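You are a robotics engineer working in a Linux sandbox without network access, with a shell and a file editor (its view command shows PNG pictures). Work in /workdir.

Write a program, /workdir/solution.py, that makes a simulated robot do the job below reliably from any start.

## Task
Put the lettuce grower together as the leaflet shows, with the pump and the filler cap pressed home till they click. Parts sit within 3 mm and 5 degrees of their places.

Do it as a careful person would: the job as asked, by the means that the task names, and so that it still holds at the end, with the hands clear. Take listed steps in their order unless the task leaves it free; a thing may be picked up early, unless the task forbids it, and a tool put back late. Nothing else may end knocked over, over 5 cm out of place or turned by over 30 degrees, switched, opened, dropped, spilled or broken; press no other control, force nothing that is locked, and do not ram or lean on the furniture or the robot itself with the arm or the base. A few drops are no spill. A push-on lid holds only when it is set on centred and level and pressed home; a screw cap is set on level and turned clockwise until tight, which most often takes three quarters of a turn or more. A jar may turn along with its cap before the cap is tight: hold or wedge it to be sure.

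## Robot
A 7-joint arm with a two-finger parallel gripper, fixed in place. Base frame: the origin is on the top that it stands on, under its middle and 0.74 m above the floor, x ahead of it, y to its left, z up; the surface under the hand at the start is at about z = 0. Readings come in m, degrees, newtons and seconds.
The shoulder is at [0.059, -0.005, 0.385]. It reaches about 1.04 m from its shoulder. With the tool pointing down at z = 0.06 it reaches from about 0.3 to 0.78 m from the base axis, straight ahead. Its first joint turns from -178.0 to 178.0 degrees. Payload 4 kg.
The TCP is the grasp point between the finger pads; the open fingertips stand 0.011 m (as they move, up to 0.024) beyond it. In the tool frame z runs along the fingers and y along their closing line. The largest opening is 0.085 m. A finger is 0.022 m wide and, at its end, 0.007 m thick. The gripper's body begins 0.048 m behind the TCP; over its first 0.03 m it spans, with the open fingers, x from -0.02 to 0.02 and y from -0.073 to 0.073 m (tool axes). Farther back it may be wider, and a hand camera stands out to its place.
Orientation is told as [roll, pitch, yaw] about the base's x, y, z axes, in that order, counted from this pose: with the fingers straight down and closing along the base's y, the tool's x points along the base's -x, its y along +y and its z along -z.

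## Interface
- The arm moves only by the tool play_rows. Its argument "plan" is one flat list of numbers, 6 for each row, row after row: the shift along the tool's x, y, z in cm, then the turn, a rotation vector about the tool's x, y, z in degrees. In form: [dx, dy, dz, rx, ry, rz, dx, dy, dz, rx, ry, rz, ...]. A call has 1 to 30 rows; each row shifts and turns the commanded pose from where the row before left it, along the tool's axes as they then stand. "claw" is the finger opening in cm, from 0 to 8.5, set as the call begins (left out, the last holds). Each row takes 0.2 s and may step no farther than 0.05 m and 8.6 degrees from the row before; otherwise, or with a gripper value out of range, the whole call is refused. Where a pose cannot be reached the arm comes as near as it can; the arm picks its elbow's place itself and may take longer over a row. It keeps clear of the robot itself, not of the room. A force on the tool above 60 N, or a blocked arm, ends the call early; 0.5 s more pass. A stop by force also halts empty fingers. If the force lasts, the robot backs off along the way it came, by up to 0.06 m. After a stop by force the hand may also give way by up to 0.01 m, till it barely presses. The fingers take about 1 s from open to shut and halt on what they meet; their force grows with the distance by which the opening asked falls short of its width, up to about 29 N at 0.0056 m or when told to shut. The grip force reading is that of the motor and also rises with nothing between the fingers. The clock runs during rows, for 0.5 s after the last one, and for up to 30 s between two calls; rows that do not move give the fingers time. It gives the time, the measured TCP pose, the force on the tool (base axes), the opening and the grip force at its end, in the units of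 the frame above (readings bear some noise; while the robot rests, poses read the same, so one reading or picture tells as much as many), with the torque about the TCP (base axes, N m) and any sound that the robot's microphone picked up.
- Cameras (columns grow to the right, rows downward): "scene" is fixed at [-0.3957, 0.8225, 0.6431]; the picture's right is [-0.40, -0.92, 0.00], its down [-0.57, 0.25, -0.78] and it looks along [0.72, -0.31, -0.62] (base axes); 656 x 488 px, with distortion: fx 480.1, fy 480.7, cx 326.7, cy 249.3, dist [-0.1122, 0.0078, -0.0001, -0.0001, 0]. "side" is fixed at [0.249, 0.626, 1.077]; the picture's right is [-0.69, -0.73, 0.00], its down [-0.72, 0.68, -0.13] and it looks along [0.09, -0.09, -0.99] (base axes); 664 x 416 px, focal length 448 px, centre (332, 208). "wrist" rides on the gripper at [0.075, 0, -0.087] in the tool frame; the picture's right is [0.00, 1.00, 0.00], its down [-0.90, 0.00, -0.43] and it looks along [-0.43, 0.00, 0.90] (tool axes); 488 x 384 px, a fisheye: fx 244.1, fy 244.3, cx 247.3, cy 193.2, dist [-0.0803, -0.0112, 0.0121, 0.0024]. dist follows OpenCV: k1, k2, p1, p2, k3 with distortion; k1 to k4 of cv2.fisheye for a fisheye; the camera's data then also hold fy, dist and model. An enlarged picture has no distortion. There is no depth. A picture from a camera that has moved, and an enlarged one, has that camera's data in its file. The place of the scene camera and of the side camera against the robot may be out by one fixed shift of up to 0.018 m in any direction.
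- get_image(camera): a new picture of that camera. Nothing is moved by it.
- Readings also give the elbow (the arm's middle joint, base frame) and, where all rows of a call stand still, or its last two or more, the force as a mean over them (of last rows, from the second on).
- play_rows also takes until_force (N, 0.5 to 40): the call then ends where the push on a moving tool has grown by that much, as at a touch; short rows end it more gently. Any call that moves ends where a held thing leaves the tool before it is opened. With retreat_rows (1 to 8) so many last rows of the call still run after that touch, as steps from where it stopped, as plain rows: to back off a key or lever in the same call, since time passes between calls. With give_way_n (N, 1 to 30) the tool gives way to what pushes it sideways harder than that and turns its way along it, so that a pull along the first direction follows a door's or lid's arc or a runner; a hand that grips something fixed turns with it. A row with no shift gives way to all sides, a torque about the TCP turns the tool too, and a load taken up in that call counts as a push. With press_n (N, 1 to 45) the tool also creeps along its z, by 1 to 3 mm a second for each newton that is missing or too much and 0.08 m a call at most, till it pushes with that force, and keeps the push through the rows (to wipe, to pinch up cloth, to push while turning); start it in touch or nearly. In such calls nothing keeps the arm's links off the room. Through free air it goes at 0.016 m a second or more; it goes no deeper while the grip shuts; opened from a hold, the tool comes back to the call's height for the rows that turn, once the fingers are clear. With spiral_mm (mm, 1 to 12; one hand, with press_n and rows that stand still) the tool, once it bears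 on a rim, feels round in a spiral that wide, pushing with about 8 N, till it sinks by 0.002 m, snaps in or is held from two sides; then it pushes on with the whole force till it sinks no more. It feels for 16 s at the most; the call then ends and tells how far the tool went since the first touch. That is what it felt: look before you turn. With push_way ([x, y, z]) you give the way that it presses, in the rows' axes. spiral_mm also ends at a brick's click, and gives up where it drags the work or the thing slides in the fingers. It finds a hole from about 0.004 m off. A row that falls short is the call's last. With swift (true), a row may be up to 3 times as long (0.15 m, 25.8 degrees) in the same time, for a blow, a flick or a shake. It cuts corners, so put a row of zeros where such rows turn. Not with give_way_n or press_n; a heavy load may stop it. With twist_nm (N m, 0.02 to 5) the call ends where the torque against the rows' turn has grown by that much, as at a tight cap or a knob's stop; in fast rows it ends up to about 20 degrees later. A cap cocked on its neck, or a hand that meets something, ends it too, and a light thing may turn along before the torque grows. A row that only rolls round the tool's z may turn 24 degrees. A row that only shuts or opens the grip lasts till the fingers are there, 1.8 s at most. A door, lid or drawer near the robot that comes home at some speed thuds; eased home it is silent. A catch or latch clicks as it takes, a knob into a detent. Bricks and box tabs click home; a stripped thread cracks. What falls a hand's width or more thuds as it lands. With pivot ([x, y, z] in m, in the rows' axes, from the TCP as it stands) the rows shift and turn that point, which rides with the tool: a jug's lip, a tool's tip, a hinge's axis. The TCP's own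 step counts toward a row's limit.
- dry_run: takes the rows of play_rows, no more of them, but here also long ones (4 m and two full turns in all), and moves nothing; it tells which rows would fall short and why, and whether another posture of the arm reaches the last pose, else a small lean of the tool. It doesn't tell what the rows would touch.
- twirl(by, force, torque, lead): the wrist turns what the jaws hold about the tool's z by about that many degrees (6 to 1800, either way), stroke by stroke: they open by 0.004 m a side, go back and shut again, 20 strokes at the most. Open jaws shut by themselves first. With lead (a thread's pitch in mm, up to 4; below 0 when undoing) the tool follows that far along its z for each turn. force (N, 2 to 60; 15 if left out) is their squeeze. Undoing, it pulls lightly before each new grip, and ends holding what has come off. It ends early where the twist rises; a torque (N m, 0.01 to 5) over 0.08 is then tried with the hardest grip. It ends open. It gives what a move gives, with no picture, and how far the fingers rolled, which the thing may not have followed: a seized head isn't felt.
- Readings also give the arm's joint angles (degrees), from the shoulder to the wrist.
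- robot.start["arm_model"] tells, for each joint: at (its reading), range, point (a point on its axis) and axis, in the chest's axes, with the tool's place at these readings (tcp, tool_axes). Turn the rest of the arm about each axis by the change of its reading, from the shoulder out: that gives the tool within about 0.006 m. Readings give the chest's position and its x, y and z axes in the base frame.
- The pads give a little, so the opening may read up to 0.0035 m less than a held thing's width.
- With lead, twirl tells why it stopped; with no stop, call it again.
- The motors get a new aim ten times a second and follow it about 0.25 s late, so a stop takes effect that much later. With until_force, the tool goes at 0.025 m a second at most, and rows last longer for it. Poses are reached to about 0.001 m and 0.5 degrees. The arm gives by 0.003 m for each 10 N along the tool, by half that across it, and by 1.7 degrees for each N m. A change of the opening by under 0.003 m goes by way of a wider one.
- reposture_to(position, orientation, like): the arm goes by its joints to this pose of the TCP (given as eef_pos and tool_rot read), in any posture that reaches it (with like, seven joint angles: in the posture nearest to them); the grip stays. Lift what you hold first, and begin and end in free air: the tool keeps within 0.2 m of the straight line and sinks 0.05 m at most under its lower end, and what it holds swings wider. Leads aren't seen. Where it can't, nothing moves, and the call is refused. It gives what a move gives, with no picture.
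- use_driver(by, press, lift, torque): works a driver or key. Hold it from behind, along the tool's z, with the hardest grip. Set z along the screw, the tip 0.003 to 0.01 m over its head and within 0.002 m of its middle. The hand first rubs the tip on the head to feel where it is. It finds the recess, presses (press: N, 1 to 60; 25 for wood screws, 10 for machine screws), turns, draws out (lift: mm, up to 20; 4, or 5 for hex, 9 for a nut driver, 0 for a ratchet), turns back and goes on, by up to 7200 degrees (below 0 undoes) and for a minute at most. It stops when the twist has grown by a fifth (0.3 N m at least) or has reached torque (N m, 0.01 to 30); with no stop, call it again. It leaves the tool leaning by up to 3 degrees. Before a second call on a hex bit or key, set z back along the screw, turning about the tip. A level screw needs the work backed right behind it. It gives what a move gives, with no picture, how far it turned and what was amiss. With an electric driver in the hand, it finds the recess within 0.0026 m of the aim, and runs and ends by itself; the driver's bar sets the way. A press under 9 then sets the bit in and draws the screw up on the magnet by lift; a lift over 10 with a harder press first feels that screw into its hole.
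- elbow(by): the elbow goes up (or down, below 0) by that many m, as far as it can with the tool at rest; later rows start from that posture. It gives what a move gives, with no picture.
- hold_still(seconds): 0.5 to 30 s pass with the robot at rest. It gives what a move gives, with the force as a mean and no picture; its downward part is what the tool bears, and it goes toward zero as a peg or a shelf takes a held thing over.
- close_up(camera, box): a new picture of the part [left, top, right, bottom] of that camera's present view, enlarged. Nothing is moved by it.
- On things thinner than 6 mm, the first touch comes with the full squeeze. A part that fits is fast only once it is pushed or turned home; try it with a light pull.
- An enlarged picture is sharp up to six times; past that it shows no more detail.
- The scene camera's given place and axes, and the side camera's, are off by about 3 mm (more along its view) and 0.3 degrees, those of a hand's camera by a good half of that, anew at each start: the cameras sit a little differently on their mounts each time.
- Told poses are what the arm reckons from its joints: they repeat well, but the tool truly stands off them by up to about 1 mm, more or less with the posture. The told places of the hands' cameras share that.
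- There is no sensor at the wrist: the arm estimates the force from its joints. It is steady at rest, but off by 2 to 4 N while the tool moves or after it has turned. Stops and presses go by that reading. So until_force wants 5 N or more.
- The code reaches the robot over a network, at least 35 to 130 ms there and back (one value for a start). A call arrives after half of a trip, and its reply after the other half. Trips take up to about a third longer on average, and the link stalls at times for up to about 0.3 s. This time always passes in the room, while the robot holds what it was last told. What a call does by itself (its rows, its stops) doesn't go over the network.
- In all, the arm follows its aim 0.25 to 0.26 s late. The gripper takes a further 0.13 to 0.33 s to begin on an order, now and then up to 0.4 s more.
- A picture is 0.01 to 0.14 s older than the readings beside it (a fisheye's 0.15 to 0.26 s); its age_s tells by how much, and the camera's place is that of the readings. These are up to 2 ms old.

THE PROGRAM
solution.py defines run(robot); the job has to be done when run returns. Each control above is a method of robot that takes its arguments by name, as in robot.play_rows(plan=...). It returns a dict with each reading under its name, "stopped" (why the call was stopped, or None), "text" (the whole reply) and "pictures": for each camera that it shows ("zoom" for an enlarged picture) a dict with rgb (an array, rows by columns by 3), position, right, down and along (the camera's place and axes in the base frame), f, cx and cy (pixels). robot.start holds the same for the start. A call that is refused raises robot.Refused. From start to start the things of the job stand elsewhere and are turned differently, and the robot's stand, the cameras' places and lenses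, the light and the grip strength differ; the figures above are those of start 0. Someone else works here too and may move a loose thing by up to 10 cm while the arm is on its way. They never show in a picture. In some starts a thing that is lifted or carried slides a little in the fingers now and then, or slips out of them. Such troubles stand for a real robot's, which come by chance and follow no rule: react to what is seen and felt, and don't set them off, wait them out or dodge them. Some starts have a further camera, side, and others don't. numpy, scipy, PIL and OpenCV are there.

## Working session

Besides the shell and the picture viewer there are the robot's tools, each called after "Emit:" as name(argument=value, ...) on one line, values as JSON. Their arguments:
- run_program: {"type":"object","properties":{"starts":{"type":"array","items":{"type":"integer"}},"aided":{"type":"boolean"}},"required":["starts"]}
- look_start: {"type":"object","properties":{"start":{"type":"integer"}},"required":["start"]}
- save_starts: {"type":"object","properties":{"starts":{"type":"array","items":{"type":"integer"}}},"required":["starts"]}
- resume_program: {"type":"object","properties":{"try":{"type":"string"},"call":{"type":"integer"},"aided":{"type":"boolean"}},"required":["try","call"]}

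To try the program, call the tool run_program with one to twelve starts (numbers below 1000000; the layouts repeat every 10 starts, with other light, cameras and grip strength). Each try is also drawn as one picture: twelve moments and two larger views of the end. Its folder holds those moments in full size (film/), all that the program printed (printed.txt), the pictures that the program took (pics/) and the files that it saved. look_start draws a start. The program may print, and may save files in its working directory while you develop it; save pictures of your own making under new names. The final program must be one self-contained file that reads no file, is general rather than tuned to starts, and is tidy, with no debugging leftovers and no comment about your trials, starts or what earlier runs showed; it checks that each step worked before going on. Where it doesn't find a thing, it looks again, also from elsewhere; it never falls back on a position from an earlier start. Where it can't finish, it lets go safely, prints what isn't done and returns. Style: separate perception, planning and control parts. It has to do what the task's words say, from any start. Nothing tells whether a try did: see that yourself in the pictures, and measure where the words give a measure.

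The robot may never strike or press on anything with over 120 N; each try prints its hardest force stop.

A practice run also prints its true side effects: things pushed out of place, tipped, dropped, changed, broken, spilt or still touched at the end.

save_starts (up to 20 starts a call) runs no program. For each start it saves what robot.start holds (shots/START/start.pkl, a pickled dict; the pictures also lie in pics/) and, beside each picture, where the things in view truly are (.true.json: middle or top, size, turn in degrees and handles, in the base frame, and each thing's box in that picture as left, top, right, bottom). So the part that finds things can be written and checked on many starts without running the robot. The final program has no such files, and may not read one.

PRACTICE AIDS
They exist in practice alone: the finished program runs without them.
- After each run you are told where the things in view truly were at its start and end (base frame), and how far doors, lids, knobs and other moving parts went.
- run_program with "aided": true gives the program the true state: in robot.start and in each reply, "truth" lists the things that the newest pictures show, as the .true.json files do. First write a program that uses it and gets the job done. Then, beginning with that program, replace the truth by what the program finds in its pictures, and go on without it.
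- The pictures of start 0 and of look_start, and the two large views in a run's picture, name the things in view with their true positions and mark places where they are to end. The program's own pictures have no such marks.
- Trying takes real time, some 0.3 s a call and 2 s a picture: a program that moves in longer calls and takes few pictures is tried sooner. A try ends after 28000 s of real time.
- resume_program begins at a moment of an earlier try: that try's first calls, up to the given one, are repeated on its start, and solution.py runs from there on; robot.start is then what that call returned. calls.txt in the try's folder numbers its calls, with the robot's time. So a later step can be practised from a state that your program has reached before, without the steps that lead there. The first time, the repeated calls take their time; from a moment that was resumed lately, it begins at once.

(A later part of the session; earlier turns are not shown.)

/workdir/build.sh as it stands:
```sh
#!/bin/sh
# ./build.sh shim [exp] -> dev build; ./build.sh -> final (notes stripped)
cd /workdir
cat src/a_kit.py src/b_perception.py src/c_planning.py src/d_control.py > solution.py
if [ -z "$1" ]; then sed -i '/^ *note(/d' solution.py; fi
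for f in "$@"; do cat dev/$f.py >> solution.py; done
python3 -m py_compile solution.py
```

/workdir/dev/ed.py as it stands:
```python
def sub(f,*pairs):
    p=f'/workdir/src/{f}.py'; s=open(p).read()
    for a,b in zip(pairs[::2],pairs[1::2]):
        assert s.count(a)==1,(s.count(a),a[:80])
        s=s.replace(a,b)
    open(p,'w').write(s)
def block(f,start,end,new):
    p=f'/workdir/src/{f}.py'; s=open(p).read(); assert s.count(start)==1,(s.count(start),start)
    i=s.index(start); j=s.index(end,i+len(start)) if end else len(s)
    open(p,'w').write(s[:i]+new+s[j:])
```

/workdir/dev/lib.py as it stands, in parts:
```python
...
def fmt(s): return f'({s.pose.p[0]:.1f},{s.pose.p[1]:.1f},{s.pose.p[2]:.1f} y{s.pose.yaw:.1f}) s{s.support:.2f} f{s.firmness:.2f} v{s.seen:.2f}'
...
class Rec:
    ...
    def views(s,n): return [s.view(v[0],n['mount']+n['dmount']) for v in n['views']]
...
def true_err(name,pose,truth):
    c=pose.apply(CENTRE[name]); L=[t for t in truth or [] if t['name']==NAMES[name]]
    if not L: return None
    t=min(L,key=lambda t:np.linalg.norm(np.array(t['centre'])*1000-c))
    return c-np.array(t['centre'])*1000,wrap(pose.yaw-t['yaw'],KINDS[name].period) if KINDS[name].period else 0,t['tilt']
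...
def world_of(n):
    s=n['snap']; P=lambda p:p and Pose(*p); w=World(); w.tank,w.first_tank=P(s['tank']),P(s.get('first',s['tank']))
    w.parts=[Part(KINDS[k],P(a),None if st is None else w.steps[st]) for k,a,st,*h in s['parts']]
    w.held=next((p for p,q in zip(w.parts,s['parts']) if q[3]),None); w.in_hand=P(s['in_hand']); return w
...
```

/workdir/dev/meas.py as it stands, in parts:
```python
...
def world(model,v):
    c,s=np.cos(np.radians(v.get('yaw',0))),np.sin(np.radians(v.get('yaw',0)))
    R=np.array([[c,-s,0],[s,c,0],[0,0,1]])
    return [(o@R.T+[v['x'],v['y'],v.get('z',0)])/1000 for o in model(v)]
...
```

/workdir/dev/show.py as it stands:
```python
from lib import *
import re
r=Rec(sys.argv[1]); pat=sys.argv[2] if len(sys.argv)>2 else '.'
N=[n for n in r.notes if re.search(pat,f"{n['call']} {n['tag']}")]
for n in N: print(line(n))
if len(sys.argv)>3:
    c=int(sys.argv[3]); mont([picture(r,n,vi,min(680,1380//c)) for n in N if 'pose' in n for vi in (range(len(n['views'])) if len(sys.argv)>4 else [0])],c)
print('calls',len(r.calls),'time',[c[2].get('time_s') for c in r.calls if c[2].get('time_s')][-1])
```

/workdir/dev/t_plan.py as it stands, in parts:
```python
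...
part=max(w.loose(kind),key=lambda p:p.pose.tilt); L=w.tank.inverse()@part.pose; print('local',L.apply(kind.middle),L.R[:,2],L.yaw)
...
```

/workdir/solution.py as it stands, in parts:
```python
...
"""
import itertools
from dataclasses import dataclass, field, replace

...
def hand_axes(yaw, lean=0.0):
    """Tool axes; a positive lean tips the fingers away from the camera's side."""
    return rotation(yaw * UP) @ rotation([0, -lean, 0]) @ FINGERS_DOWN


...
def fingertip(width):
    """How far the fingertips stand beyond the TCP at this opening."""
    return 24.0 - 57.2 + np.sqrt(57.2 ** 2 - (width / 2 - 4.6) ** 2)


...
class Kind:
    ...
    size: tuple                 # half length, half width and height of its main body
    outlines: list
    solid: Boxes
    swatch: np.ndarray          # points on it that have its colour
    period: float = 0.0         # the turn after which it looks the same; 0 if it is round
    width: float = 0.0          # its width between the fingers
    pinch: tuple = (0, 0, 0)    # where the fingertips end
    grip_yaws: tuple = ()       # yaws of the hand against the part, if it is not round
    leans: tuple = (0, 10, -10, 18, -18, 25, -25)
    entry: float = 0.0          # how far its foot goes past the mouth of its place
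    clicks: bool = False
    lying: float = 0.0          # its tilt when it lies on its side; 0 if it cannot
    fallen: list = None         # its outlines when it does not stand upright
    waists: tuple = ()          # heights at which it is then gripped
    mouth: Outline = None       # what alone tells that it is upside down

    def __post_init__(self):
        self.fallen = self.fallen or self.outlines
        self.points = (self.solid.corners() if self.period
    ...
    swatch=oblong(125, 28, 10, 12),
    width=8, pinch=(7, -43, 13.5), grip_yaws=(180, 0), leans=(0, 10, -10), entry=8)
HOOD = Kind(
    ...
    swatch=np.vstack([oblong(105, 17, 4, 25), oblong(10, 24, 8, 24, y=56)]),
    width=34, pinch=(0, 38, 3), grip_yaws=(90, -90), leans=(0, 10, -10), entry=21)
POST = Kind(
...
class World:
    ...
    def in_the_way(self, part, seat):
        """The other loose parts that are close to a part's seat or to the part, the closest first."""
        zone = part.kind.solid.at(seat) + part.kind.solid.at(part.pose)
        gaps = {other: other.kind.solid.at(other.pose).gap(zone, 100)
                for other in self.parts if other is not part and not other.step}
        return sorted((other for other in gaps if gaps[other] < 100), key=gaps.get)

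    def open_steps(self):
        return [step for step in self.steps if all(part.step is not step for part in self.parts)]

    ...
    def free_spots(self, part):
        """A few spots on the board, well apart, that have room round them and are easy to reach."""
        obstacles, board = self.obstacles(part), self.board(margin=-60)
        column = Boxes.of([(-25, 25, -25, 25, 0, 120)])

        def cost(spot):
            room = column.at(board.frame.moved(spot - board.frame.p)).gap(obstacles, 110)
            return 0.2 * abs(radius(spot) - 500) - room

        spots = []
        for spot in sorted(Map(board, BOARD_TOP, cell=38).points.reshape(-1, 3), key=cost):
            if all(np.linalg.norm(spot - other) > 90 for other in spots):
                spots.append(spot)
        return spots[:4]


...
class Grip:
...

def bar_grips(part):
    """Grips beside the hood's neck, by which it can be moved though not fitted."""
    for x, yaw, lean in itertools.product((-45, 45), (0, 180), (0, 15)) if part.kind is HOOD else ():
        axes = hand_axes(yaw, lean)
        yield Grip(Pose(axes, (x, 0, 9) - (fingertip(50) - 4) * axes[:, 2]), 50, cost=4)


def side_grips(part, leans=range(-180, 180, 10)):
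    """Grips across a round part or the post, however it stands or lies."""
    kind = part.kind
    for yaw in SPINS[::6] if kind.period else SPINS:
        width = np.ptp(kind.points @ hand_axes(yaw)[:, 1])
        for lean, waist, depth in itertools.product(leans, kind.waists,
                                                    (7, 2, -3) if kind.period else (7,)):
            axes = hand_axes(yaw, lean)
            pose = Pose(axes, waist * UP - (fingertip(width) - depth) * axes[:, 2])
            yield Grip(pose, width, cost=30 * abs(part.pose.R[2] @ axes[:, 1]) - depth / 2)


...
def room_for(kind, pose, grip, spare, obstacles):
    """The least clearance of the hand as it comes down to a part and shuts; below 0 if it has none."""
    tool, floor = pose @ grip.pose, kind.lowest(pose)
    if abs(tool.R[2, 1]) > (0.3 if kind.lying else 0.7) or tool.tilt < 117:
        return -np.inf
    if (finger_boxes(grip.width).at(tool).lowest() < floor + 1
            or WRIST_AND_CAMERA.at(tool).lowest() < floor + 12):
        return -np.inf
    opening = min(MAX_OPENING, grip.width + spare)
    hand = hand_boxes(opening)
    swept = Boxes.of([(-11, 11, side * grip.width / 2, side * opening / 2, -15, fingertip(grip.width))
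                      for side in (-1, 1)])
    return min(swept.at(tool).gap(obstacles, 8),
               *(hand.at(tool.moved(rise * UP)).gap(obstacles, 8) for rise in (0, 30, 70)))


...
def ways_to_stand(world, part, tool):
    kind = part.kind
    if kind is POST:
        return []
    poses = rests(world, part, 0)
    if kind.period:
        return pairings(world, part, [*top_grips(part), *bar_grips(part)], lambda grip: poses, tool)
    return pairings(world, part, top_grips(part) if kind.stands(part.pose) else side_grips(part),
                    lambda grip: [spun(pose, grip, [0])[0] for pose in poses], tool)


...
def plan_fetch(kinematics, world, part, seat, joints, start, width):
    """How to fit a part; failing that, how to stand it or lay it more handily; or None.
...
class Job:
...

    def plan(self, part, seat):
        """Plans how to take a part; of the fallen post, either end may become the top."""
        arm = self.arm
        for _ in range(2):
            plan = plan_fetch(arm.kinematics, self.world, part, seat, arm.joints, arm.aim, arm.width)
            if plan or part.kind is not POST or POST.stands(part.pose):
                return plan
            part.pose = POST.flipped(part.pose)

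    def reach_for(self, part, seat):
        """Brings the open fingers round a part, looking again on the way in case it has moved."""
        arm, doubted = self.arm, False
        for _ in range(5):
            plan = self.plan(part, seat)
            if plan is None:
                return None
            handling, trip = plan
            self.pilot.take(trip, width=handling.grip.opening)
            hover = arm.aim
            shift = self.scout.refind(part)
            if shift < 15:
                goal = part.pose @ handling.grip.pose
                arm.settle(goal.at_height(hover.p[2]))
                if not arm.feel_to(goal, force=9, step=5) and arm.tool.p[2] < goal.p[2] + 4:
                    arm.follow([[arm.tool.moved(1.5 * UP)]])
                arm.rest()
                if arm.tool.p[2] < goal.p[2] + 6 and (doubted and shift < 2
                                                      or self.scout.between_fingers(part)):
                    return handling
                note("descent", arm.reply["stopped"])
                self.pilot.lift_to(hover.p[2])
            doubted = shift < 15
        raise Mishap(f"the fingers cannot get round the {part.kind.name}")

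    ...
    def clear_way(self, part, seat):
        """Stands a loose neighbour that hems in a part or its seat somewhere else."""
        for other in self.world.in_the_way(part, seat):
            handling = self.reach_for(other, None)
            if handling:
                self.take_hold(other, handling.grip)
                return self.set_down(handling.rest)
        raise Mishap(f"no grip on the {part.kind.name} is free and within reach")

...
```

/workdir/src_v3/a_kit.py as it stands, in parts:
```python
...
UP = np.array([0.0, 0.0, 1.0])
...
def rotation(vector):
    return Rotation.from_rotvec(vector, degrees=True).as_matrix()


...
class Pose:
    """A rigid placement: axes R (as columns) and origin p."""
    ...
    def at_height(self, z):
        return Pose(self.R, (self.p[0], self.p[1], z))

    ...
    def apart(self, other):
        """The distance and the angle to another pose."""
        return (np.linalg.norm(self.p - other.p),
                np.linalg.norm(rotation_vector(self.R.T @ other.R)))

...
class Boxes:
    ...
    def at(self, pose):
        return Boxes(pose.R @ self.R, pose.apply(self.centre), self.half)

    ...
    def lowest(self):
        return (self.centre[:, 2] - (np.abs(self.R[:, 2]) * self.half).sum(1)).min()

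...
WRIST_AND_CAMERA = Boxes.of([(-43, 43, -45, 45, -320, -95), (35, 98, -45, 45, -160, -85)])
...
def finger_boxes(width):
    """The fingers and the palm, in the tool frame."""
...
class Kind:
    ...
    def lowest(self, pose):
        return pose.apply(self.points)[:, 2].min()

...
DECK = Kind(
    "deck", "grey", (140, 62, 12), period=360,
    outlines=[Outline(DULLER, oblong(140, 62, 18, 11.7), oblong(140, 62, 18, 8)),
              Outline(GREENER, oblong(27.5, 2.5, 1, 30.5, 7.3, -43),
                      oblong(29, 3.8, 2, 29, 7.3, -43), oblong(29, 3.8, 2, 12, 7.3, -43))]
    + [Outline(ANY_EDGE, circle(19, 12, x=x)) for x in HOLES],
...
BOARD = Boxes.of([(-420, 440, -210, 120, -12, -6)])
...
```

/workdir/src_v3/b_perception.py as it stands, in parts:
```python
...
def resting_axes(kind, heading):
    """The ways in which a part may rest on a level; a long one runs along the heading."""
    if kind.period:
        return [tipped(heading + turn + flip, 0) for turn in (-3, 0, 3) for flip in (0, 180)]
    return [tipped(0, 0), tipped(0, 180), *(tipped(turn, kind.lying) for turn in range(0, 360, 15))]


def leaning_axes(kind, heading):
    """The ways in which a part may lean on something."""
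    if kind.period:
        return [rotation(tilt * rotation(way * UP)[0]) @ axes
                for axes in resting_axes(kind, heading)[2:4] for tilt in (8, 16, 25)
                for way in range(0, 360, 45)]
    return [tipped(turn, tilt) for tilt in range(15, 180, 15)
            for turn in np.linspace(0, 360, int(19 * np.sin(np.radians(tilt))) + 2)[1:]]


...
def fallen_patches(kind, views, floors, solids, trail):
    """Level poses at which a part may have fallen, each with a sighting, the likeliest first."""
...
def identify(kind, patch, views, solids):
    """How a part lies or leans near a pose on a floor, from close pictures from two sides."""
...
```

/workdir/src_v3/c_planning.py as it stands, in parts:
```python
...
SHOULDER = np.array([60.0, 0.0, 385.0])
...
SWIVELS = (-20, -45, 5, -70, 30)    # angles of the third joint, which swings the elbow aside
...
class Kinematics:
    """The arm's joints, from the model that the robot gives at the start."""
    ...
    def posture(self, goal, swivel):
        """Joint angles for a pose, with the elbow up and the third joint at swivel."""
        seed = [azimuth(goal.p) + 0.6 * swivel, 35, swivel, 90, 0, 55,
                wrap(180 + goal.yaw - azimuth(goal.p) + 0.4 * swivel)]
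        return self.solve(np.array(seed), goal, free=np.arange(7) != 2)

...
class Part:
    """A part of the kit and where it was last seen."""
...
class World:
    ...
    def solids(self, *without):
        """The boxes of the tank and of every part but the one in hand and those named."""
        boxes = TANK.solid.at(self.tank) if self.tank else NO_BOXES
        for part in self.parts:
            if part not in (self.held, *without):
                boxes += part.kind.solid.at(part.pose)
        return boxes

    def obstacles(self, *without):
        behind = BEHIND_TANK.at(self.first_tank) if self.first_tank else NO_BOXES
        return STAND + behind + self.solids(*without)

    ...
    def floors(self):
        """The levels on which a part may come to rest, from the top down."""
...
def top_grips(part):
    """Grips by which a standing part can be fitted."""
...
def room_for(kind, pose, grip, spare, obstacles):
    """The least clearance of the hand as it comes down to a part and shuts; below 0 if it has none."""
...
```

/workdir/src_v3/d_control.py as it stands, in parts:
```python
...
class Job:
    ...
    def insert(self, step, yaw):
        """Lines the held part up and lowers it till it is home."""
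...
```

```bash
cd /workdir/dev; cat lib.py; cat x3.py; cat t_ident.py
```

```text
import sys,pickle,time,json
src=''.join(open(f'/workdir/src/{n}.py').read() for n in('a_kit','b_perception','c_planning','d_control'))
import os,tempfile
_d=tempfile.mkdtemp(); open(_d+'/sol_mod.py','w').write(src); sys.path.insert(0,_d)
from sol_mod import *
import sol_mod as S
np.set_printoptions(precision=1,suppress=True,linewidth=160)
def toolpose(pos,rot): return Pose(Rotation.from_euler('xyz',rot,degrees=True).as_matrix()@FINGERS_DOWN,np.array(pos)*1000)
def oldview(p,mount): return View(p,toolpose(*p['tool'][:2]),p['tool'][2]*1000,mount)
def overlay(view,items,size=488,crop=None):
    im=np.ascontiguousarray(np.asarray(view.picture['rgb'])[...,::-1]); im=np.clip((im/255.)**0.7*255,0,255).astype(np.uint8)
    x0,y0,w=0,0,max(im.shape[:2])
    if crop is not None:
        c=view.project(crop[0]); w=2*crop[1]*view.focal/np.linalg.norm(crop[0]-view.camera.p); x0,y0=c[0]-w/2,c[1]-w/2
    k=size/w
    im=cv2.warpAffine(im,np.array([[k,0,-x0*k],[0,k,-y0*k]]),(size,size),flags=cv2.INTER_CUBIC)
    for it in items:
        outs,pose=it[:2]; others=it[2] if len(it)>2 else NO_BOXES
        for o in outs:
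            sp,n,_=silhouette(o,pose,view,others)
            if len(sp)<3: continue
            off,g=find_edges(view,sp,n,o.cue,1.5)
            ok=np.abs(np.nan_to_num(off,nan=99))<np.maximum(1,0.55*np.linalg.norm(g,axis=1))
            for u,gd in zip((view.project(sp)-[x0,y0])*k,ok): cv2.circle(im,tuple(int(round(t)) for t in u),1 if size>300 else 0,(255,255,0) if gd else (255,0,255),-1)
    return im
def mont(T,c=3,out='/workdir/v.png'):
    T=T+[np.zeros_like(T[0])]*(-len(T)%c)
    cv2.imwrite(out,np.vstack([np.hstack(T[i:i+c]) for i in range(0,len(T),c)]))
def label(im,t): cv2.putText(im,t,(3,14),0,0.45,(0,255,255)); return im
def fmt(s): return f'({s.pose.p[0]:.1f},{s.pose.p[1]:.1f},{s.pose.p[2]:.1f} y{s.pose.yaw:.1f}) s{s.support:.2f} f{s.firmness:.2f} v{s.seen:.2f}'
NAMES={'tank':'grower tank','pump':'water pump','deck':'grow deck','filler cap':'filler cap','basket':'net basket','pod':'seed pod','dome':'clear dome','post':'lamp post','hood':'lamp hood'}
CENTRE={'tank':(0,13,39),'pump':(0,0,24),'deck':(0,0,15),'filler cap':(0,0,8),'basket':(0,0,27.5),'pod':(0,0,31),'dome':(0,0,19),'post':(0,0,110),'hood':(0,31,12.3)}
KINDS={k.name:k for k in KIT}
class Rec:
    def __init__(s,run):
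        import glob
        s.dir=sorted(glob.glob(f'/workdir/runs/{run}*'))[0]; s.d=pickle.load(open(s.dir+'/rec.pkl','rb')); s.calls=s.d['calls']; s.notes=s.d['notes']
    def reply(s,i):
        r=dict(s.calls[i][2] if i is not None else s.d['start'])
        if r.get('pictures'): r['pictures']={k:{**p,'rgb':cv2.imdecode(p['rgb'],1)} for k,p in r['pictures'].items()}
        return r
    def view(s,i,mount=None):
        r=s.reply(i); p=list(r['pictures'].values())[0]; p['call']=i
        j=i
        while j>=0 and 'eef_pos' not in s.calls[j][2]: j-=1
        q=s.calls[j][2] if j>=0 else s.d['start']
        return View(p,toolpose(q['eef_pos'],q['tool_rot']),q['width']*1000,s.mount() if mount is None else mount)
    def mount(s): return [n['mount'] for n in s.notes if 'mount' in n][-1].copy()
    def views(s,n): return [s.view(v[0],n['mount']+n['dmount']) for v in n['views']]
def kind_of(tag): return next((k for k in NAMES if tag.endswith(k)),None)
def true_err(name,pose,truth):
    c=pose.apply(CENTRE[name]); L=[t for t in truth or [] if t['name']==NAMES[name]]
    if not L: return None
    t=min(L,key=lambda t:np.linalg.norm(np.array(t['centre'])*1000-c))
    return c-np.array(t['centre'])*1000,wrap(pose.yaw-t['yaw'],KINDS[name].period) if KINDS[name].period else 0,t['tilt']
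def line(n):
    if 'text' in n: return f"{n['call']:4d} {n['tag']}: {n['text']}"
    P=Pose(*n['pose']); o=f"{n['call']:4d} {n['tag']:17s} s{n['q'][0]:.2f} f{n['q'][1]:.2f} v{n['q'][2]:.2f}"
    k=kind_of(n['tag']); e=true_err(k,P,n['truth']) if k else None
    o+=f" err {e[0]} y{e[1]:.1f} tilt {P.tilt:.1f}/{e[2]}" if e else f" at {P.p} y{P.yaw:.1f}"
    if n['was']: o+=f" d {P.p-n['was'][1]}"
    if n['dmount'].any(): o+=f" m {np.array2string(n['dmount'],precision=2)}"
    return o
def picture(r,n,vi=0,size=340):
    v=r.views(n)[vi]; outs=[Outline(c,p) for c,p in n['outlines']]; P=Pose(*n['pose'])
    pts=P.apply(np.vstack([o.points for o in outs])); R=np.ptp(pts,axis=0).max()
    crop=(pts.mean(0),R*0.9) if v.fisheye and R<100 else None
    return label(overlay(v,[(outs,P,Boxes(*n['others']))],size,crop),f"{n['call']} {n['tag']} {n['q'][0]:.2f}")
def world_of(n):
    s=n['snap']; P=lambda p:p and Pose(*p); w=World(); w.tank,w.first_tank=P(s['tank']),P(s.get('first',s['tank']))
    w.parts=[Part(KINDS[k],P(a),None if st is None else w.steps[st]) for k,a,st,*h in s['parts']]
    w.held=next((p for p,q in zip(w.parts,s['parts']) if q[3]),None); w.in_hand=P(s['in_hand']); return w
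S.note=lambda *a,**k:None

# experiment: drop parts in mid-carry
DROPS = [DECK]
def experiment(job):
    rec = job.arm.robot; w = job.world
    rng = np.random.default_rng(int(np.asarray(rec.start['pictures']['wrist']['rgb']).sum()) + SEED)
    todo = [w.steps[rng.choice([i for i, s in enumerate(w.steps) if s.kind is k])] for k in DROPS]
    play = rec.play_rows
    def play_rows(plan, **kw):
        n = len(plan) // 6; steps = w.open_steps()
        if w.held and steps and steps[0] in todo and n > 7 and not kw:
            todo.remove(steps[0]); k = int(rng.integers(2, n - 1))
            play(plan=plan[:6 * k])
            play(plan=plan[6 * k:6 * min(n, k + 4)], claw=min(8.5, job.arm.width / 10 + 0.6))
            r = dict(play(plan=[0] * 6, claw=0)); r['stopped'] = 'the held thing left the tool'
            rec.get_image(camera='scene'); note('dropped', f'{w.held.kind.name} row {k}/{n}')
            return r
        return play(plan=plan, **kw)
    rec.play_rows = play_rows
    if LAST: w.steps[:] = w.steps[:LAST]
    job.run()
SEED = 0; LAST = 3
from lib import *
import re
T=[]
for run in sys.argv[1].split(','):
    r=Rec(run)
    for n in r.notes:
        if not re.search(sys.argv[2],n['tag']) or 'pose' not in n: continue
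        kind=KINDS[kind_of(n['tag'])]; V=r.views(n); w=world_of(n); P=Pose(*n['pose']); c=P.apply(kind.middle)
        part=min([p for p in w.parts if p.kind is kind],key=lambda p:np.linalg.norm(p.pose.apply(kind.middle)-c),default=None)
        if part and np.linalg.norm(part.pose.apply(kind.middle)-c)<25: w.parts.remove(part)
        t=time.time()
        if 'far' in n['tag']:
            F=fallen_patches(kind,V,w.floors(),w.solids(),[c])
            print(run,n['tag'],[(int(np.linalg.norm(p.p[:2]-c[:2])),round(merit(kind,s,V),2),int(s.pose.tilt)) for p,s in F[:6]],f'{time.time()-t:.1f}s')
        else:
            patch=Pose.level(c[0]+6,c[1]-5,12,P.yaw)
            a=find_resting(kind,patch,V,w.solids()); t1=time.time(); b=find_leaning(kind,patch,V,w.solids())
            print(run,n['tag'],'rest',fmt(a),int(a.pose.tilt),f'c{colour_share(kind,a.pose,V):.2f} {t1-t:.1f}s','| lean',fmt(b),int(b.pose.tilt),f'{time.time()-t1:.1f}s',true_err(kind.name,a.pose,n['truth']))
            for v in V: T.append(label(overlay(v,[(kind.outlines_at(a.pose),a.pose)],340,(c,45)),n['tag']))
if T: mont(T,4)
```

```bash
cd /workdir/dev; python3 show.py 044_start52 '^(5|6|7)[0-9] ' 3 all; ls ../runs/044_start52
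```

```text
  54 between deck      s0.94 f0.92 v0.54 err [0.5 0.7 0. ] y-0.1 tilt 0.0/0
  59 dropped: deck row 11/19
  59 mishap: the deck has left the fingers
  70 stock filler cap  s0.33 f0.18 v1.00 err [-1.3  0.9  0. ] y0.0 tilt 0.0/0
  70 guess deck        s0.36 f0.16 v0.81 err [  0.9 -22.6 -35. ] y-179.8 tilt 0.0/46
  74 found deck        s0.31 f0.08 v0.84 err [  7.  -21.2 -35. ] y-179.9 tilt 0.0/46
  74 guess deck        s0.22 f0.15 v0.75 err [ -49. -130.  -31.] y-105.1 tilt 0.0/46
  78 found deck        s0.12 f0.07 v0.72 err [ -22.9 -128.8  -31. ] y-122.2 tilt 0.0/46
  78 guess deck        s0.16 f0.09 v0.86 err [-39.2 -60.5 -31. ] y45.8 tilt 0.0/46
calls 445 time 1242.5
calls.txt
film
film.png
pics
printed.txt
rec.pkl
solution.py
```

View /workdir/v.png

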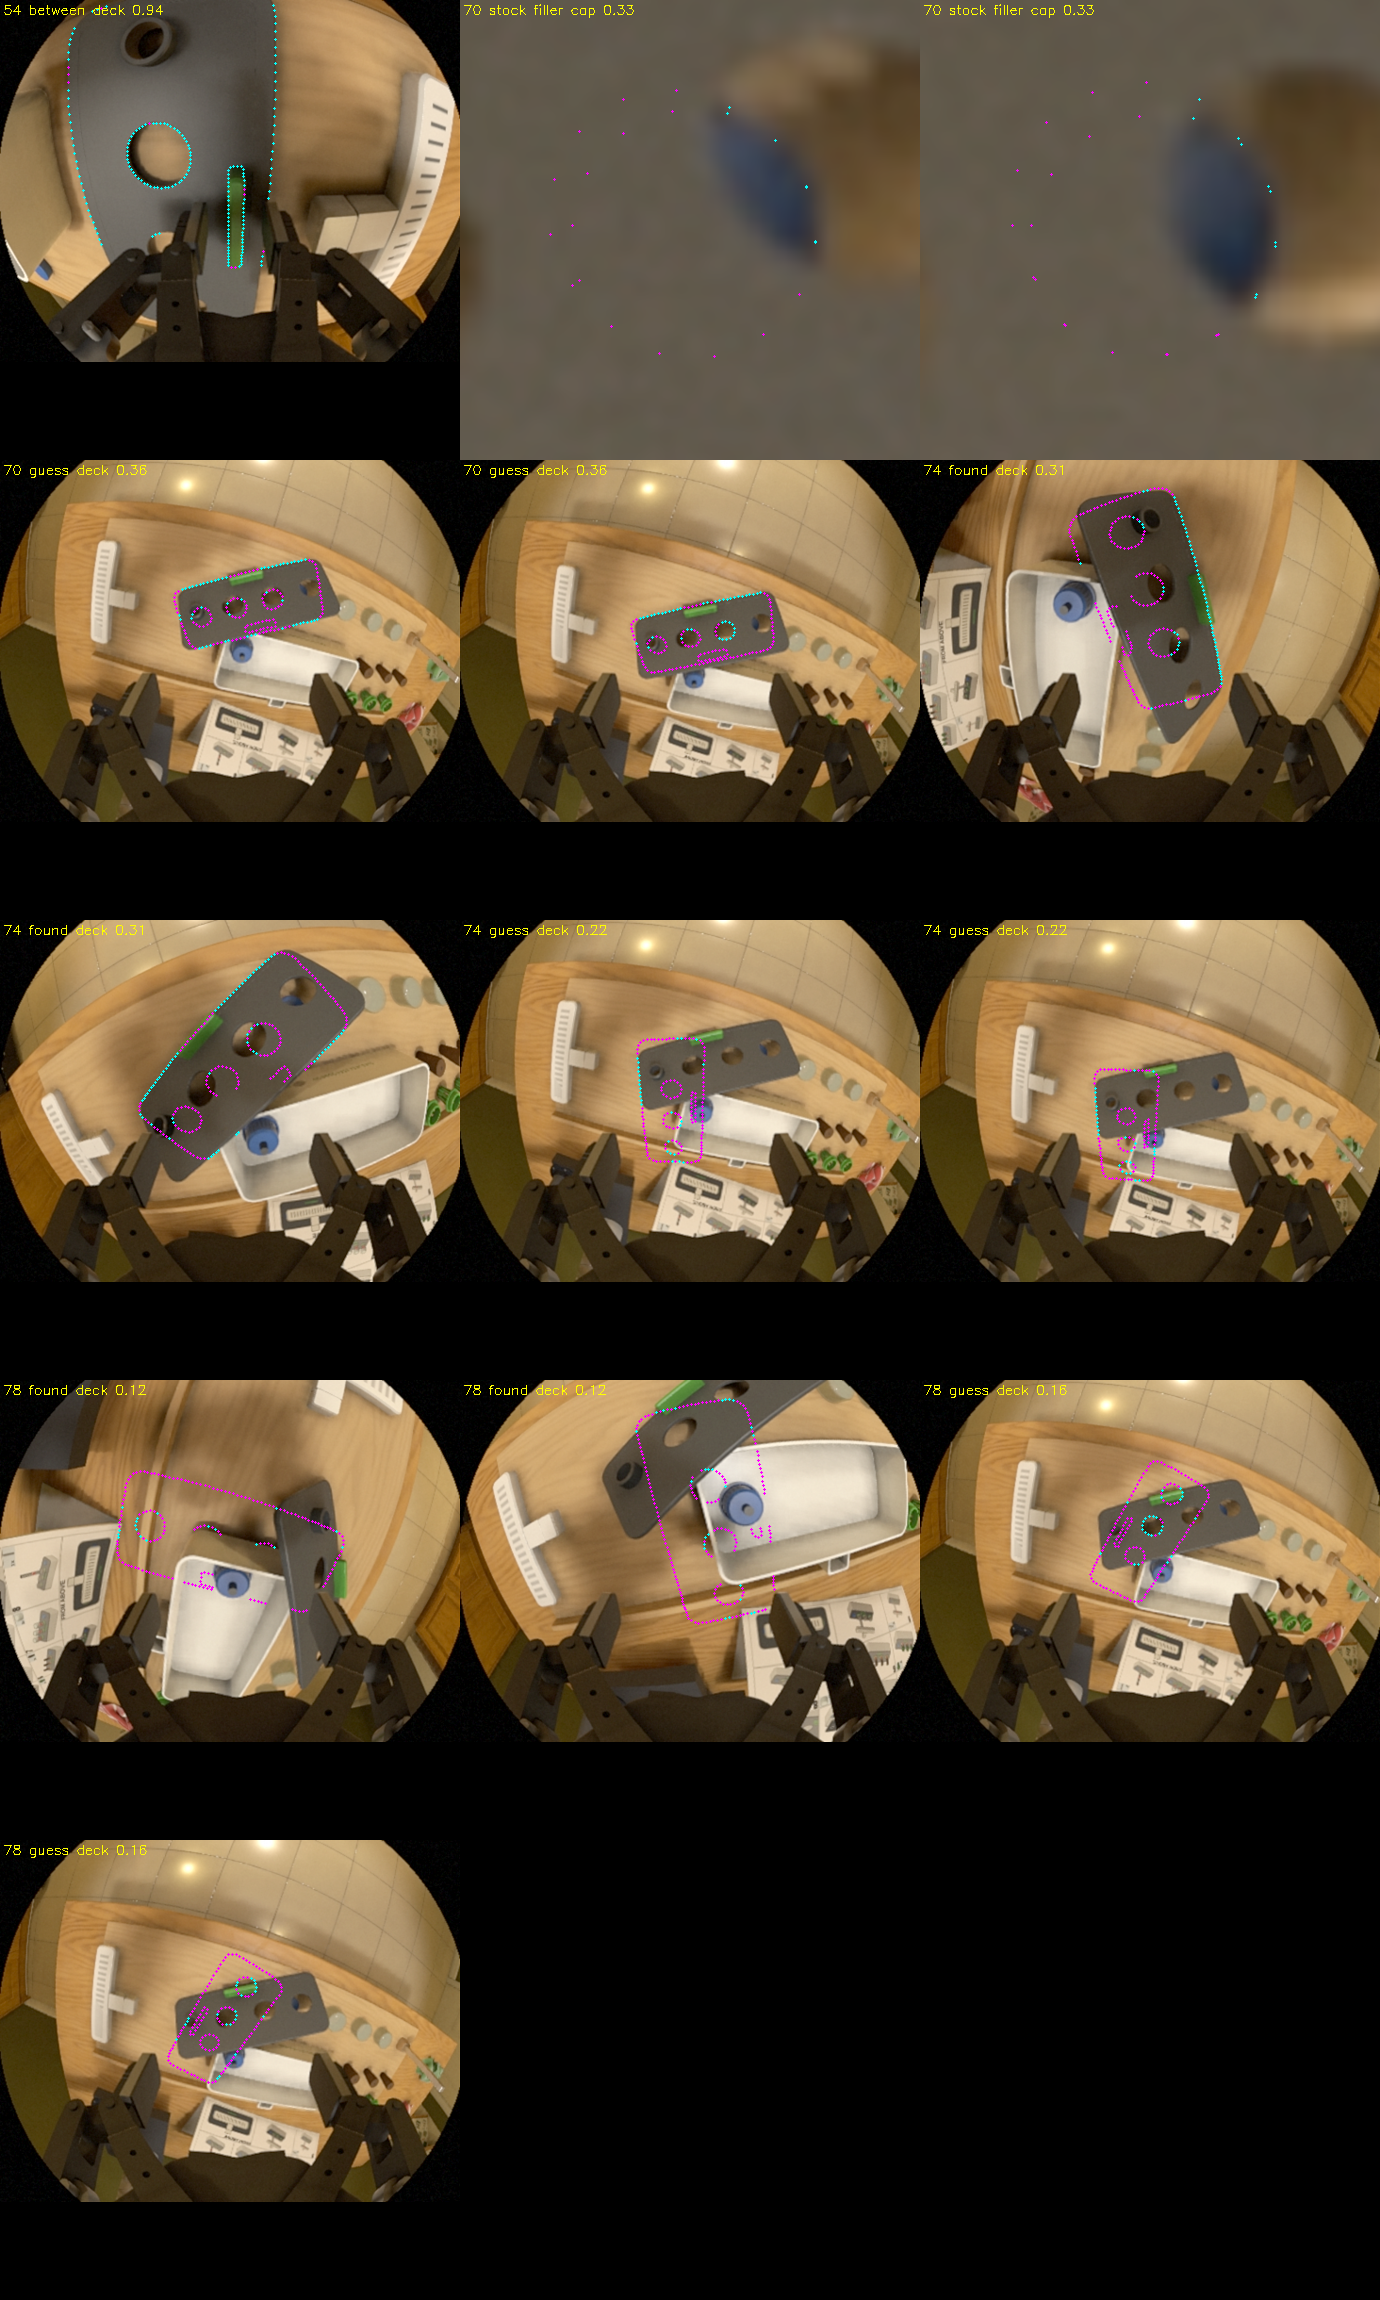

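```bash
cd /workdir/dev; cat ed.py; cat > t_lean.py <<'E'
from lib import *
r=Rec('044_start52')
N=[n for n in r.notes if n['tag'] in('guess deck','found deck')]
seen=0
for g,f in zip(N[::2],N[1::2]):
    e=true_err('deck',Pose(*f['pose']),f['truth'])
    if np.abs(e[0][:2]).max()>40: continue
    w=world_of(g); V=r.views(g)
    F=fallen_patches(DECK,V,w.floors(),w.solids(),[])
    patch=min(F,key=lambda x:x[1].pose.apart(Pose(*g['pose']))[0])[0]
    V2=r.views(f); t=time.time()
    s=identify(DECK,patch,V2,w.solids())
    print(f['call'],patch.p,round(patch.yaw),fmt(s),round(s.pose.tilt),true_err('deck',s.pose,f['truth']),f'{time.time()-t:.1f}s',flush=True)
    seen+=1
    if seen>=4: break
E
python3 - <<'E'
import sys; sys.path.insert(0,'/workdir/dev')
from ed import *
sub('b_perception','''        return [rotation(tilt * rotation(way * UP)[0]) @ axes
                for axes in resting_axes(kind, heading)[2:4] for tilt in (8, 16, 25)
                for way in range(0, 360, 45)]
''','''        tips = [tilt * rotation(way * UP)[0] for tilt in (8, 16, 25) for way in range(0, 360, 45)]
        rolls = [(roll, 0, 0) for roll in (-55, -45, -35, 35, 45, 55)]
        return [axes @ rotation(turn) for axes in resting_axes(kind, heading)[2:4] for turn in tips + rolls]
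''')
E
python3 t_lean.py
```

```text
def sub(f,*pairs):
    p=f'/workdir/src/{f}.py'; s=open(p).read()
    for a,b in zip(pairs[::2],pairs[1::2]):
        assert s.count(a)==1,(s.count(a),a[:80])
        s=s.replace(a,b)
    open(p,'w').write(s)
def block(f,start,end,new):
    p=f'/workdir/src/{f}.py'; s=open(p).read(); assert s.count(start)==1,(s.count(start),start)
    i=s.index(start); j=s.index(end,i+len(start)) if end else len(s)
    open(p,'w').write(s[:i]+new+s[j:])
74 [226.6 498.5  12. ] -150 (220.8,514.1,52.2 y-149.9) s0.87 f0.82 v0.98 46 (array([0.4, 0.4, 0.6]), np.float64(0.09668314557430335), 46) 7.1s
116 [206.6 486.5  12. ] -150 (221.0,514.0,52.4 y-149.9) s0.87 f0.82 v0.98 46 (array([0.6, 0.3, 0.9]), np.float64(0.05527665031254969), 46) 6.8s
124 [226.6 498.5  12. ] -150 (221.0,514.2,52.1 y-149.9) s0.85 f0.81 v0.99 46 (array([0.6, 0.5, 0.5]), np.float64(0.12994121663524538), 46) 7.5s
168 [206.6 486.5  12. ] -150 (221.0,514.1,52.1 y-149.9) s0.85 f0.81 v0.98 46 (array([0.6, 0.4, 0.6]), np.float64(0.09474751218374422), 46) 5.9s
```

```bash
cd /workdir/dev; cat resume.py; cat x4.py; sed -n 55,66p ../runs/044_start52/calls.txt | cut -c1-160; cat t_plan.py
```

```text
# resume helper: restores the world from the recorded try whose readings match robot.start
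def resume(job):
    import glob
    start = job.arm.robot.start
    if start['time_s'] < 1: return
    for run in RESUMED:
        d = pickle.load(open(glob.glob(f'/workdir/runs/{run}*/rec.pkl')[0], 'rb'))
        for n in d['notes']:
            q = [c[2] for c in d['calls'][:n['call']] if 'eef_pos' in c[2]]
            if q and n['tag'].startswith(RESUME_TAG) and np.allclose(q[-1]['joint angles'], start['joint angles'], atol=0.25):
                _restore(job, n['snap']); w = job.world; w.surveyed = True
                for p in w.parts: p.clicked = True
                print('resumed', run, n['call']); return
    raise RuntimeError('no snapshot')
RESUMED = ['031_start43', '031_start49', '031_start42', '039']; RESUME_TAG = ('refind', 'found')

# experiment: drop the post, then photograph
def inject(job, kinds, rng):
    rec = job.arm.robot; w = job.world
    todo = [rng.choice([s for s in w.open_steps() if s.kind is k]) for k in kinds]
    play = rec.play_rows
    def play_rows(plan, **kw):
        n = len(plan) // 6; steps = w.open_steps()
        if w.held and steps and steps[0] in todo and n > 7 and not kw:
            todo.remove(steps[0]); k = int(rng.integers(2, n - 1))
            play(plan=plan[:6 * k])
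            play(plan=plan[6 * k:6 * min(n, k + 3)], claw=min(8.5, job.arm.width / 10 + 0.6))
            r = dict(play(plan=[0] * 6, claw=0)); r['stopped'] = 'the held thing left the tool'
            rec.get_image(camera='scene'); note('dropped', f'{w.held.kind.name} row {k}/{n}')
            return r
        return play(plan=plan, **kw)
    rec.play_rows = play_rows

def experiment(job):
    resume(job); w = job.world
    inject(job, DROPS, np.random.default_rng())
    if PHOTO:
        def hunt(kind):
            V = job.scout.tour(w.trail) + job.scout.tour(w.on_board(BOARD_SIGHTS))
            note('guess post', Sighting(Pose()), V, POST.outlines); raise KeyboardInterrupt
        job.scout.hunt = hunt
    try: job.run()
    except KeyboardInterrupt: pass
DROPS = []; PHOTO = False
55 108.9 s play_rows
56 111.8 s play_rows
57 113.1 s play_rows
58 114.3 s play_rows
59 114.4 s get_image
60 114.5 s get_image
61 114.6 s get_image
62 115.4 s play_rows
63 116.5 s play_rows
64 117.7 s play_rows
65 119.5 s play_rows
66 121.4 s play_rows
from lib import *
r=Rec(sys.argv[1]); n=[n for n in r.notes if n['call']>=int(sys.argv[2])][0]; print(line(n))
w=world_of(n); kind=KINDS[sys.argv[3]]; K=Kinematics(r.d['start'])
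if not w.loose(kind): w.parts.append(Part(kind,Pose(*n['pose'])))
q=[c[2] for c in r.calls[:n['call']] if 'eef_pos' in c[2]][-1]; tool=toolpose(q['eef_pos'],q['tool_rot']); J=np.array(q['joint angles'])
part=max(w.loose(kind),key=lambda p:p.pose.tilt); L=w.tank.inverse()@part.pose; print('local',L.apply(kind.middle),L.R[:,2],L.yaw)
obs=w.obstacles(part)+BOARD.at(w.first_tank)
for name,G in (('top',top_grips(part)),('bar',bar_grips(part))):
    R=sorted([(room_for(kind,part.pose,g,10,obs),round(g.width),round((part.pose@g.pose).yaw)) for g in G],reverse=True); print(name,len(R),[(round(float(a),1),b,c) for a,b,c in R[:6]])
t=time.time(); p=plan_fetch(K,w,part,w.seat_of(w.open_steps()[0]),J,tool,85); print(p and (p[0].fits,p[0].pick.p,p[0].pick.tilt,p[0].grip.width,p[0].rest.p,p[0].rest.yaw),time.time()-t)
```

```bash
cd /workdir/dev; python3 - <<'E'
from ed import *
sub('c_planning','(0.3 if kind.lying else 0.7)','(0.3 if kind.lying else 0.8)')
s=open('resume.py').read()
s=s[:s.index('RESUMED = [')]+"RESUMED = ['044_start52']; RESUME_TAG = ('mishap',)\n"
open('resume.py','w').write(s)
E
cd ..; ./build.sh shim resume x4; sed -i 's/    inject(job, DROPS, np.random.default_rng())/    w.steps[:] = w.steps[:3]/' solution.py; tail -12 solution.py
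```

```text
def experiment(job):
    resume(job); w = job.world
    w.steps[:] = w.steps[:3]
    if PHOTO:
        def hunt(kind):
            V = job.scout.tour(w.trail) + job.scout.tour(w.on_board(BOARD_SIGHTS))
            note('guess post', Sighting(Pose()), V, POST.outlines); raise KeyboardInterrupt
        job.scout.hunt = hunt
    try: job.run()
    except KeyboardInterrupt: pass
DROPS = []; PHOTO = False
```

Emit:
resume_program(try="044_start52", call=58, aided=true)

```text
start 52: the program ran to its end; ended at 1282 s after 662 calls; force stops 0; side effects: none; picture: runs/045_start52/film.png
truly, at the start (base frame, m): grow deck middle [0.088, 0.448, 0.027], turned -90.0 degrees; net basket middle [0.522, 0.353, 0.04], turned -180.0 degrees; seed pod middle [0.517, 0.443, 0.043], turned -180.0 degrees; clear dome middle [0.402, 0.553, 0.031], turned -180.0 degrees; net basket middle [0.602, 0.353, 0.04], turned -180.0 degrees; seed pod middle [0.597, 0.443, 0.043], turned -180.0 degrees; clear dome middle [0.487, 0.553, 0.031], turned -180.0 degrees; net basket middle [0.682, 0.353, 0.04], turned -180.0 degrees; seed pod middle [0.677, 0.443, 0.043], turned -180.0 degrees; clear dome middle [0.572, 0.553, 0.031], turned -180.0 degrees; lamp post middle [0.687, 0.553, 0.122], turned -180.0 degrees; lamp hood middle [-0.062, 0.453, 0.024], turned -90.0 degrees; water pump middle [0.217, 0.548, 0.036], turned -180.0 degrees; filler cap middle [0.297, 0.548, 0.02], turned -180.0 degrees; grower tank middle [0.322, 0.395, 0.051], turned -180.0 degrees; grower board middle [0.312, 0.453, 0.019], turned -180.0 degrees
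truly, at the end (base frame, m): grow deck middle [0.215, 0.523, 0.062], turned -150.0 degrees; net basket middle [0.037, 0.56, 0.04], turned 180.0 degrees; seed pod middle [0.342, 0.411, 0.051], turned -177.0 degrees; clear dome middle [0.363, 0.516, 0.031], turned 177.0 degrees; net basket middle [0.602, 0.353, 0.04], turned -180.0 degrees; seed pod middle [0.597, 0.443, 0.043], turned -180.0 degrees; clear dome middle [0.487, 0.553, 0.031], turned -180.0 degrees; net basket middle [0.682, 0.353, 0.04], turned -180.0 degrees; seed pod middle [0.677, 0.443, 0.043], turned -180.0 degrees; clear dome middle [0.572, 0.553, 0.031], turned -180.0 degrees; lamp post middle [0.687, 0.553, 0.122], turned -180.0 degrees; lamp hood middle [-0.062, 0.453, 0.024], turned -90.0 degrees; water pump middle [0.224, 0.408, 0.044], turned -180.0 degrees; filler cap middle [0.297, 0.548, 0.02], turned -180.0 degrees; grower tank middle [0.322, 0.395, 0.051], turned -180.0 degrees; grower board middle [0.312, 0.453, 0.019], turned -180.0 degrees
resumed 044_start52 59
98 Setback with the deck: the deck cannot be taken the right way up
192 Setback with the deck: the deck cannot be taken the right way up
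286 Setback with the deck: the deck cannot be taken the right way up
380 Setback with the deck: the deck cannot be taken the right way up
474 Setback with the deck: the deck cannot be taken the right way up
568 Setback with the deck: the deck cannot be taken the right way up
658 Setback with the deck: the deck cannot be taken the right way up
Not fitted: deck, filler cap
```

```bash
cd /workdir/dev; python3 show.py 045_start52 | head -14; python3 - <<'E'
from lib import *
r=Rec('045_start52'); n=[n for n in r.notes if n['tag']=='found deck'][0]
w=world_of(n); P=Pose(*n['pose']); part=Part(DECK,P); w.parts.append(part)
print([ (p.kind.name,p.pose.p.round()) for p in w.parts])
obs=w.obstacles(part)+BOARD.at(w.first_tank)
for g in top_grips(part):
    tool=P@g.pose
    print(round(g.pose.yaw),g.cost,tool.p,round(tool.tilt),round(tool.R[2,1],2),'floor',round(DECK.lowest(P),1),'fing',round(finger_boxes(g.width).at(tool).lowest(),1),'cam',round(WRIST_AND_CAMERA.at(tool).lowest()),room_for(DECK,P,g,24,obs),room_for(DECK,P,g,10,obs))
K=Kinematics(r.d['start'])
for g in top_grips(part):
    tool=P@g.pose
    print([[K.posture(tool.at_height(z),s) is not None for s in SWIVELS] for z in (tool.p[2],100,170)], np.linalg.norm(tool.p-310*tool.R[:,2]-SHOULDER))
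E
```

```text
   9 stock filler cap  s0.31 f0.15 v1.00 err [-0.9  0.8  0. ] y0.0 tilt 0.0/0
   9 guess deck        s0.36 f0.16 v0.81 err [  1.4 -22.4 -35. ] y-179.8 tilt 0.0/46
  13 found deck        s0.85 f0.82 v0.98 err [0.4 0.5 0.3] y0.1 tilt 45.7/46
  17 base tank         s0.88 f0.78 v0.97 err [0.8 0.4 0. ] y-0.1 tilt 0.0/0
  19 refind dome       s0.10 f0.04 v1.00 err [50.9 32.3  0. ] y0.0 tilt 0.0/0
  19 moved dome        s0.72 f0.55 v1.00 err [ 0.1 -0.5  0. ] y0.0 tilt 0.0/0
  21 refind basket     s0.88 f0.82 v1.00 err [ 0.2  0.2 -0.5] y0.0 tilt 0.0/0
  27 between basket    s0.74 f0.71 v1.00 err [ 0.4 -0.1 -0.5] y0.0 tilt 0.0/0
  33 set down: -0.0 [0.2, -0.5, 0.5]
  37 refind pod        s0.86 f0.65 v1.00 err [0.3 0.1 0. ] y0.0 tilt 0.0/0
  43 between pod       s0.93 f0.82 v1.00 err [0.4 0.1 0. ] y0.0 tilt 0.0/0
  49 set down: 7.4 [-0.1, 0.0, 0.3]
  53 refind pod        s0.78 f0.65 v1.00 err [-2.8 -1.7 -8. ] y0.0 tilt 0.0/0
  58 between pod       s0.47 f0.39 v1.00 err [-4.4 -4.2 -8. ] y0.0 tilt 0.0/0
[('hood', array([-92., 456.,  12.])), ('pump', array([224., 408.,  20.])), ('basket', array([683., 354.,  12.])), ('basket', array([602., 354.,  12.])), ('basket', array([522., 354.,  12.])), ('pod', array([677., 444.,  12.])), ('pod', array([517., 444.,  12.])), ('pod', array([598., 444.,  12.])), ('dome', array([403., 555.,  12.])), ('dome', array([571., 553.,  12.])), ('dome', array([487., 554.,  12.])), ('post', array([698., 552.,  12.])), ('deck', array([221., 514.,  52.]))]
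180 0.0 [186.2 559.9  47.3] 134 -0.72 floor 7.4 fing 22.3 cam 75 8 8
0 0.0 [186.2 559.9  47.3] 134 0.72 floor 7.4 fing 22.3 cam 74 8 8
180 2.5 [182.9 558.7  47.9] 134 -0.72 floor 7.4 fing 21.9 cam 62 8 8
0 2.5 [188.9 562.2  47.9] 133 0.72 floor 7.4 fing 21.9 cam 62 8 8
180 2.5 [188.9 562.2  47.9] 133 -0.72 floor 7.4 fing 21.9 cam 76 8 8
0 2.5 [182.9 558.7  47.9] 134 0.72 floor 7.4 fing 21.9 cam 76 8 8
[[False, False, False, False, False], [False, False, False, False, False], [False, False, False, False, False]] 761.5556297592365
[[False, False, False, False, False], [False, False, False, False, False], [False, False, False, False, False]] 761.5556297592365
[[False, False, False, False, False], [False, False, False, False, False], [False, False, False, False, False]] 731.9129875461526
[[False, False, False, False, False], [False, False, False, False, False], [False, False, False, False, False]] 790.6545543585582
[[False, False, False, False, False], [False, False, False, False, False], [False, False, False, False, False]] 790.6545543585582
[[False, False, False, False, False], [False, False, False, False, False], [False, False, False, False, False]] 731.9129875461526Exception ignored on flushing sys.stdout:
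BrokenPipeError: [Errno 32] Broken pipe
```

```bash
cd /workdir/dev; python3 - <<'E'
from ed import *
sub('a_kit','''    leans: tuple = (0, 10, -10, 18, -18, 25, -25)
''','''    leans: tuple = (0, 10, -10, 18, -18, 25, -25)
    holds: tuple = ()           # pinch, yaw and width of grips that can move it but not fit it
''',
'''    width=8, pinch=(7, -43, 13.5), grip_yaws=(180, 0), leans=(0, 10, -10), entry=8)''',
'''    width=8, pinch=(7, -43, 13.5), grip_yaws=(180, 0), leans=(0, 10, -10), entry=8,
    holds=(((7, -43, 22), 90, 58),))''',
'''    width=34, pinch=(0, 38, 3), grip_yaws=(90, -90), leans=(0, 10, -10), entry=21)''',
'''    width=34, pinch=(0, 38, 3), grip_yaws=(90, -90), leans=(0, 10, -10), entry=21,
    holds=(((-45, 0, 9), 0, 50), ((45, 0, 9), 0, 50)))''')
block('c_planning','def bar_grips(part):','def side_grips','''def moving_grips(part):
    """Grips on the hood's bar or the ends of the deck's handle, by which to lay it elsewhere."""
    for (pinch, yaw, width), flip, lean in itertools.product(part.kind.holds, (0, 180),
                                                             (0, 15, -15, 30, -30)):
        axes = hand_axes(yaw + flip, lean)
        yield Grip(Pose(axes, pinch - (fingertip(width) - 4) * axes[:, 2]), width,
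                   cost=4 + abs(lean) / 10)


''')
sub('c_planning','*bar_grips(part)','*moving_grips(part)',
'''        obstacles, board = self.obstacles(part), self.board(margin=-60)
''','''        obstacles = self.obstacles(part) + DECK.solid.at(self.tank @ Pose(p=50 * UP))
        board = self.board(margin=-60)
''')
sub('d_control','''        for other in self.world.in_the_way(part, seat):
            handling = self.reach_for(other, None)
''','''        others = self.world.in_the_way(part, seat)
        for other in others if self.plan(part, seat, self.world.without(others)) else ():
            handling = self.reach_for(other, None)
''',
'''    def plan(self, part, seat):''','''    def plan(self, part, seat, world):''',
'plan_fetch(arm.kinematics, self.world, part,','plan_fetch(arm.kinematics, world, part,',
'plan = self.plan(part, seat)','plan = self.plan(part, seat, self.world)')
sub('c_planning','''    def open_steps(self):''','''    def without(self, parts):
        """The world as it would be if these parts were gone."""
        rest = copy.copy(self)
        rest.parts = [part for part in self.parts if part not in parts]
        return rest

    def open_steps(self):''')
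sub('a_kit','import itertools\n','import copy\nimport itertools\n')
E
sed -i 's/bar_grips/moving_grips/' t_plan.py; python3 t_plan.py 045_start52 13 deck; cd ..; ./build.sh shim resume x4; sed -i 's/    inject(job, DROPS, np.random.default_rng())/    w.steps[:] = w.steps[:3]/' solution.py
```

```text
  13 found deck        s0.85 f0.82 v0.98 err [0.4 0.5 0.3] y0.1 tilt 45.7/46
local [ 103.9 -109.5   44. ] [ 0.4 -0.6  0.7] 30.15743698462969
top 6 [(8.0, 8, 30), (8.0, 8, 30), (8.0, 8, 30), (8.0, 8, -150), (8.0, 8, -150), (8.0, 8, -150)]
bar 10 [(8.0, 58, 120), (8.0, 58, 120), (8.0, 58, 120), (8.0, 58, 120), (8.0, 58, -60), (8.0, 58, -60)]
(False, array([188.1, 556.7,  49. ]), np.float64(149.34684486398828), 58, array([188.6, 558.5,  12. ]), np.float64(179.9739825245273)) 0.22820353507995605
```

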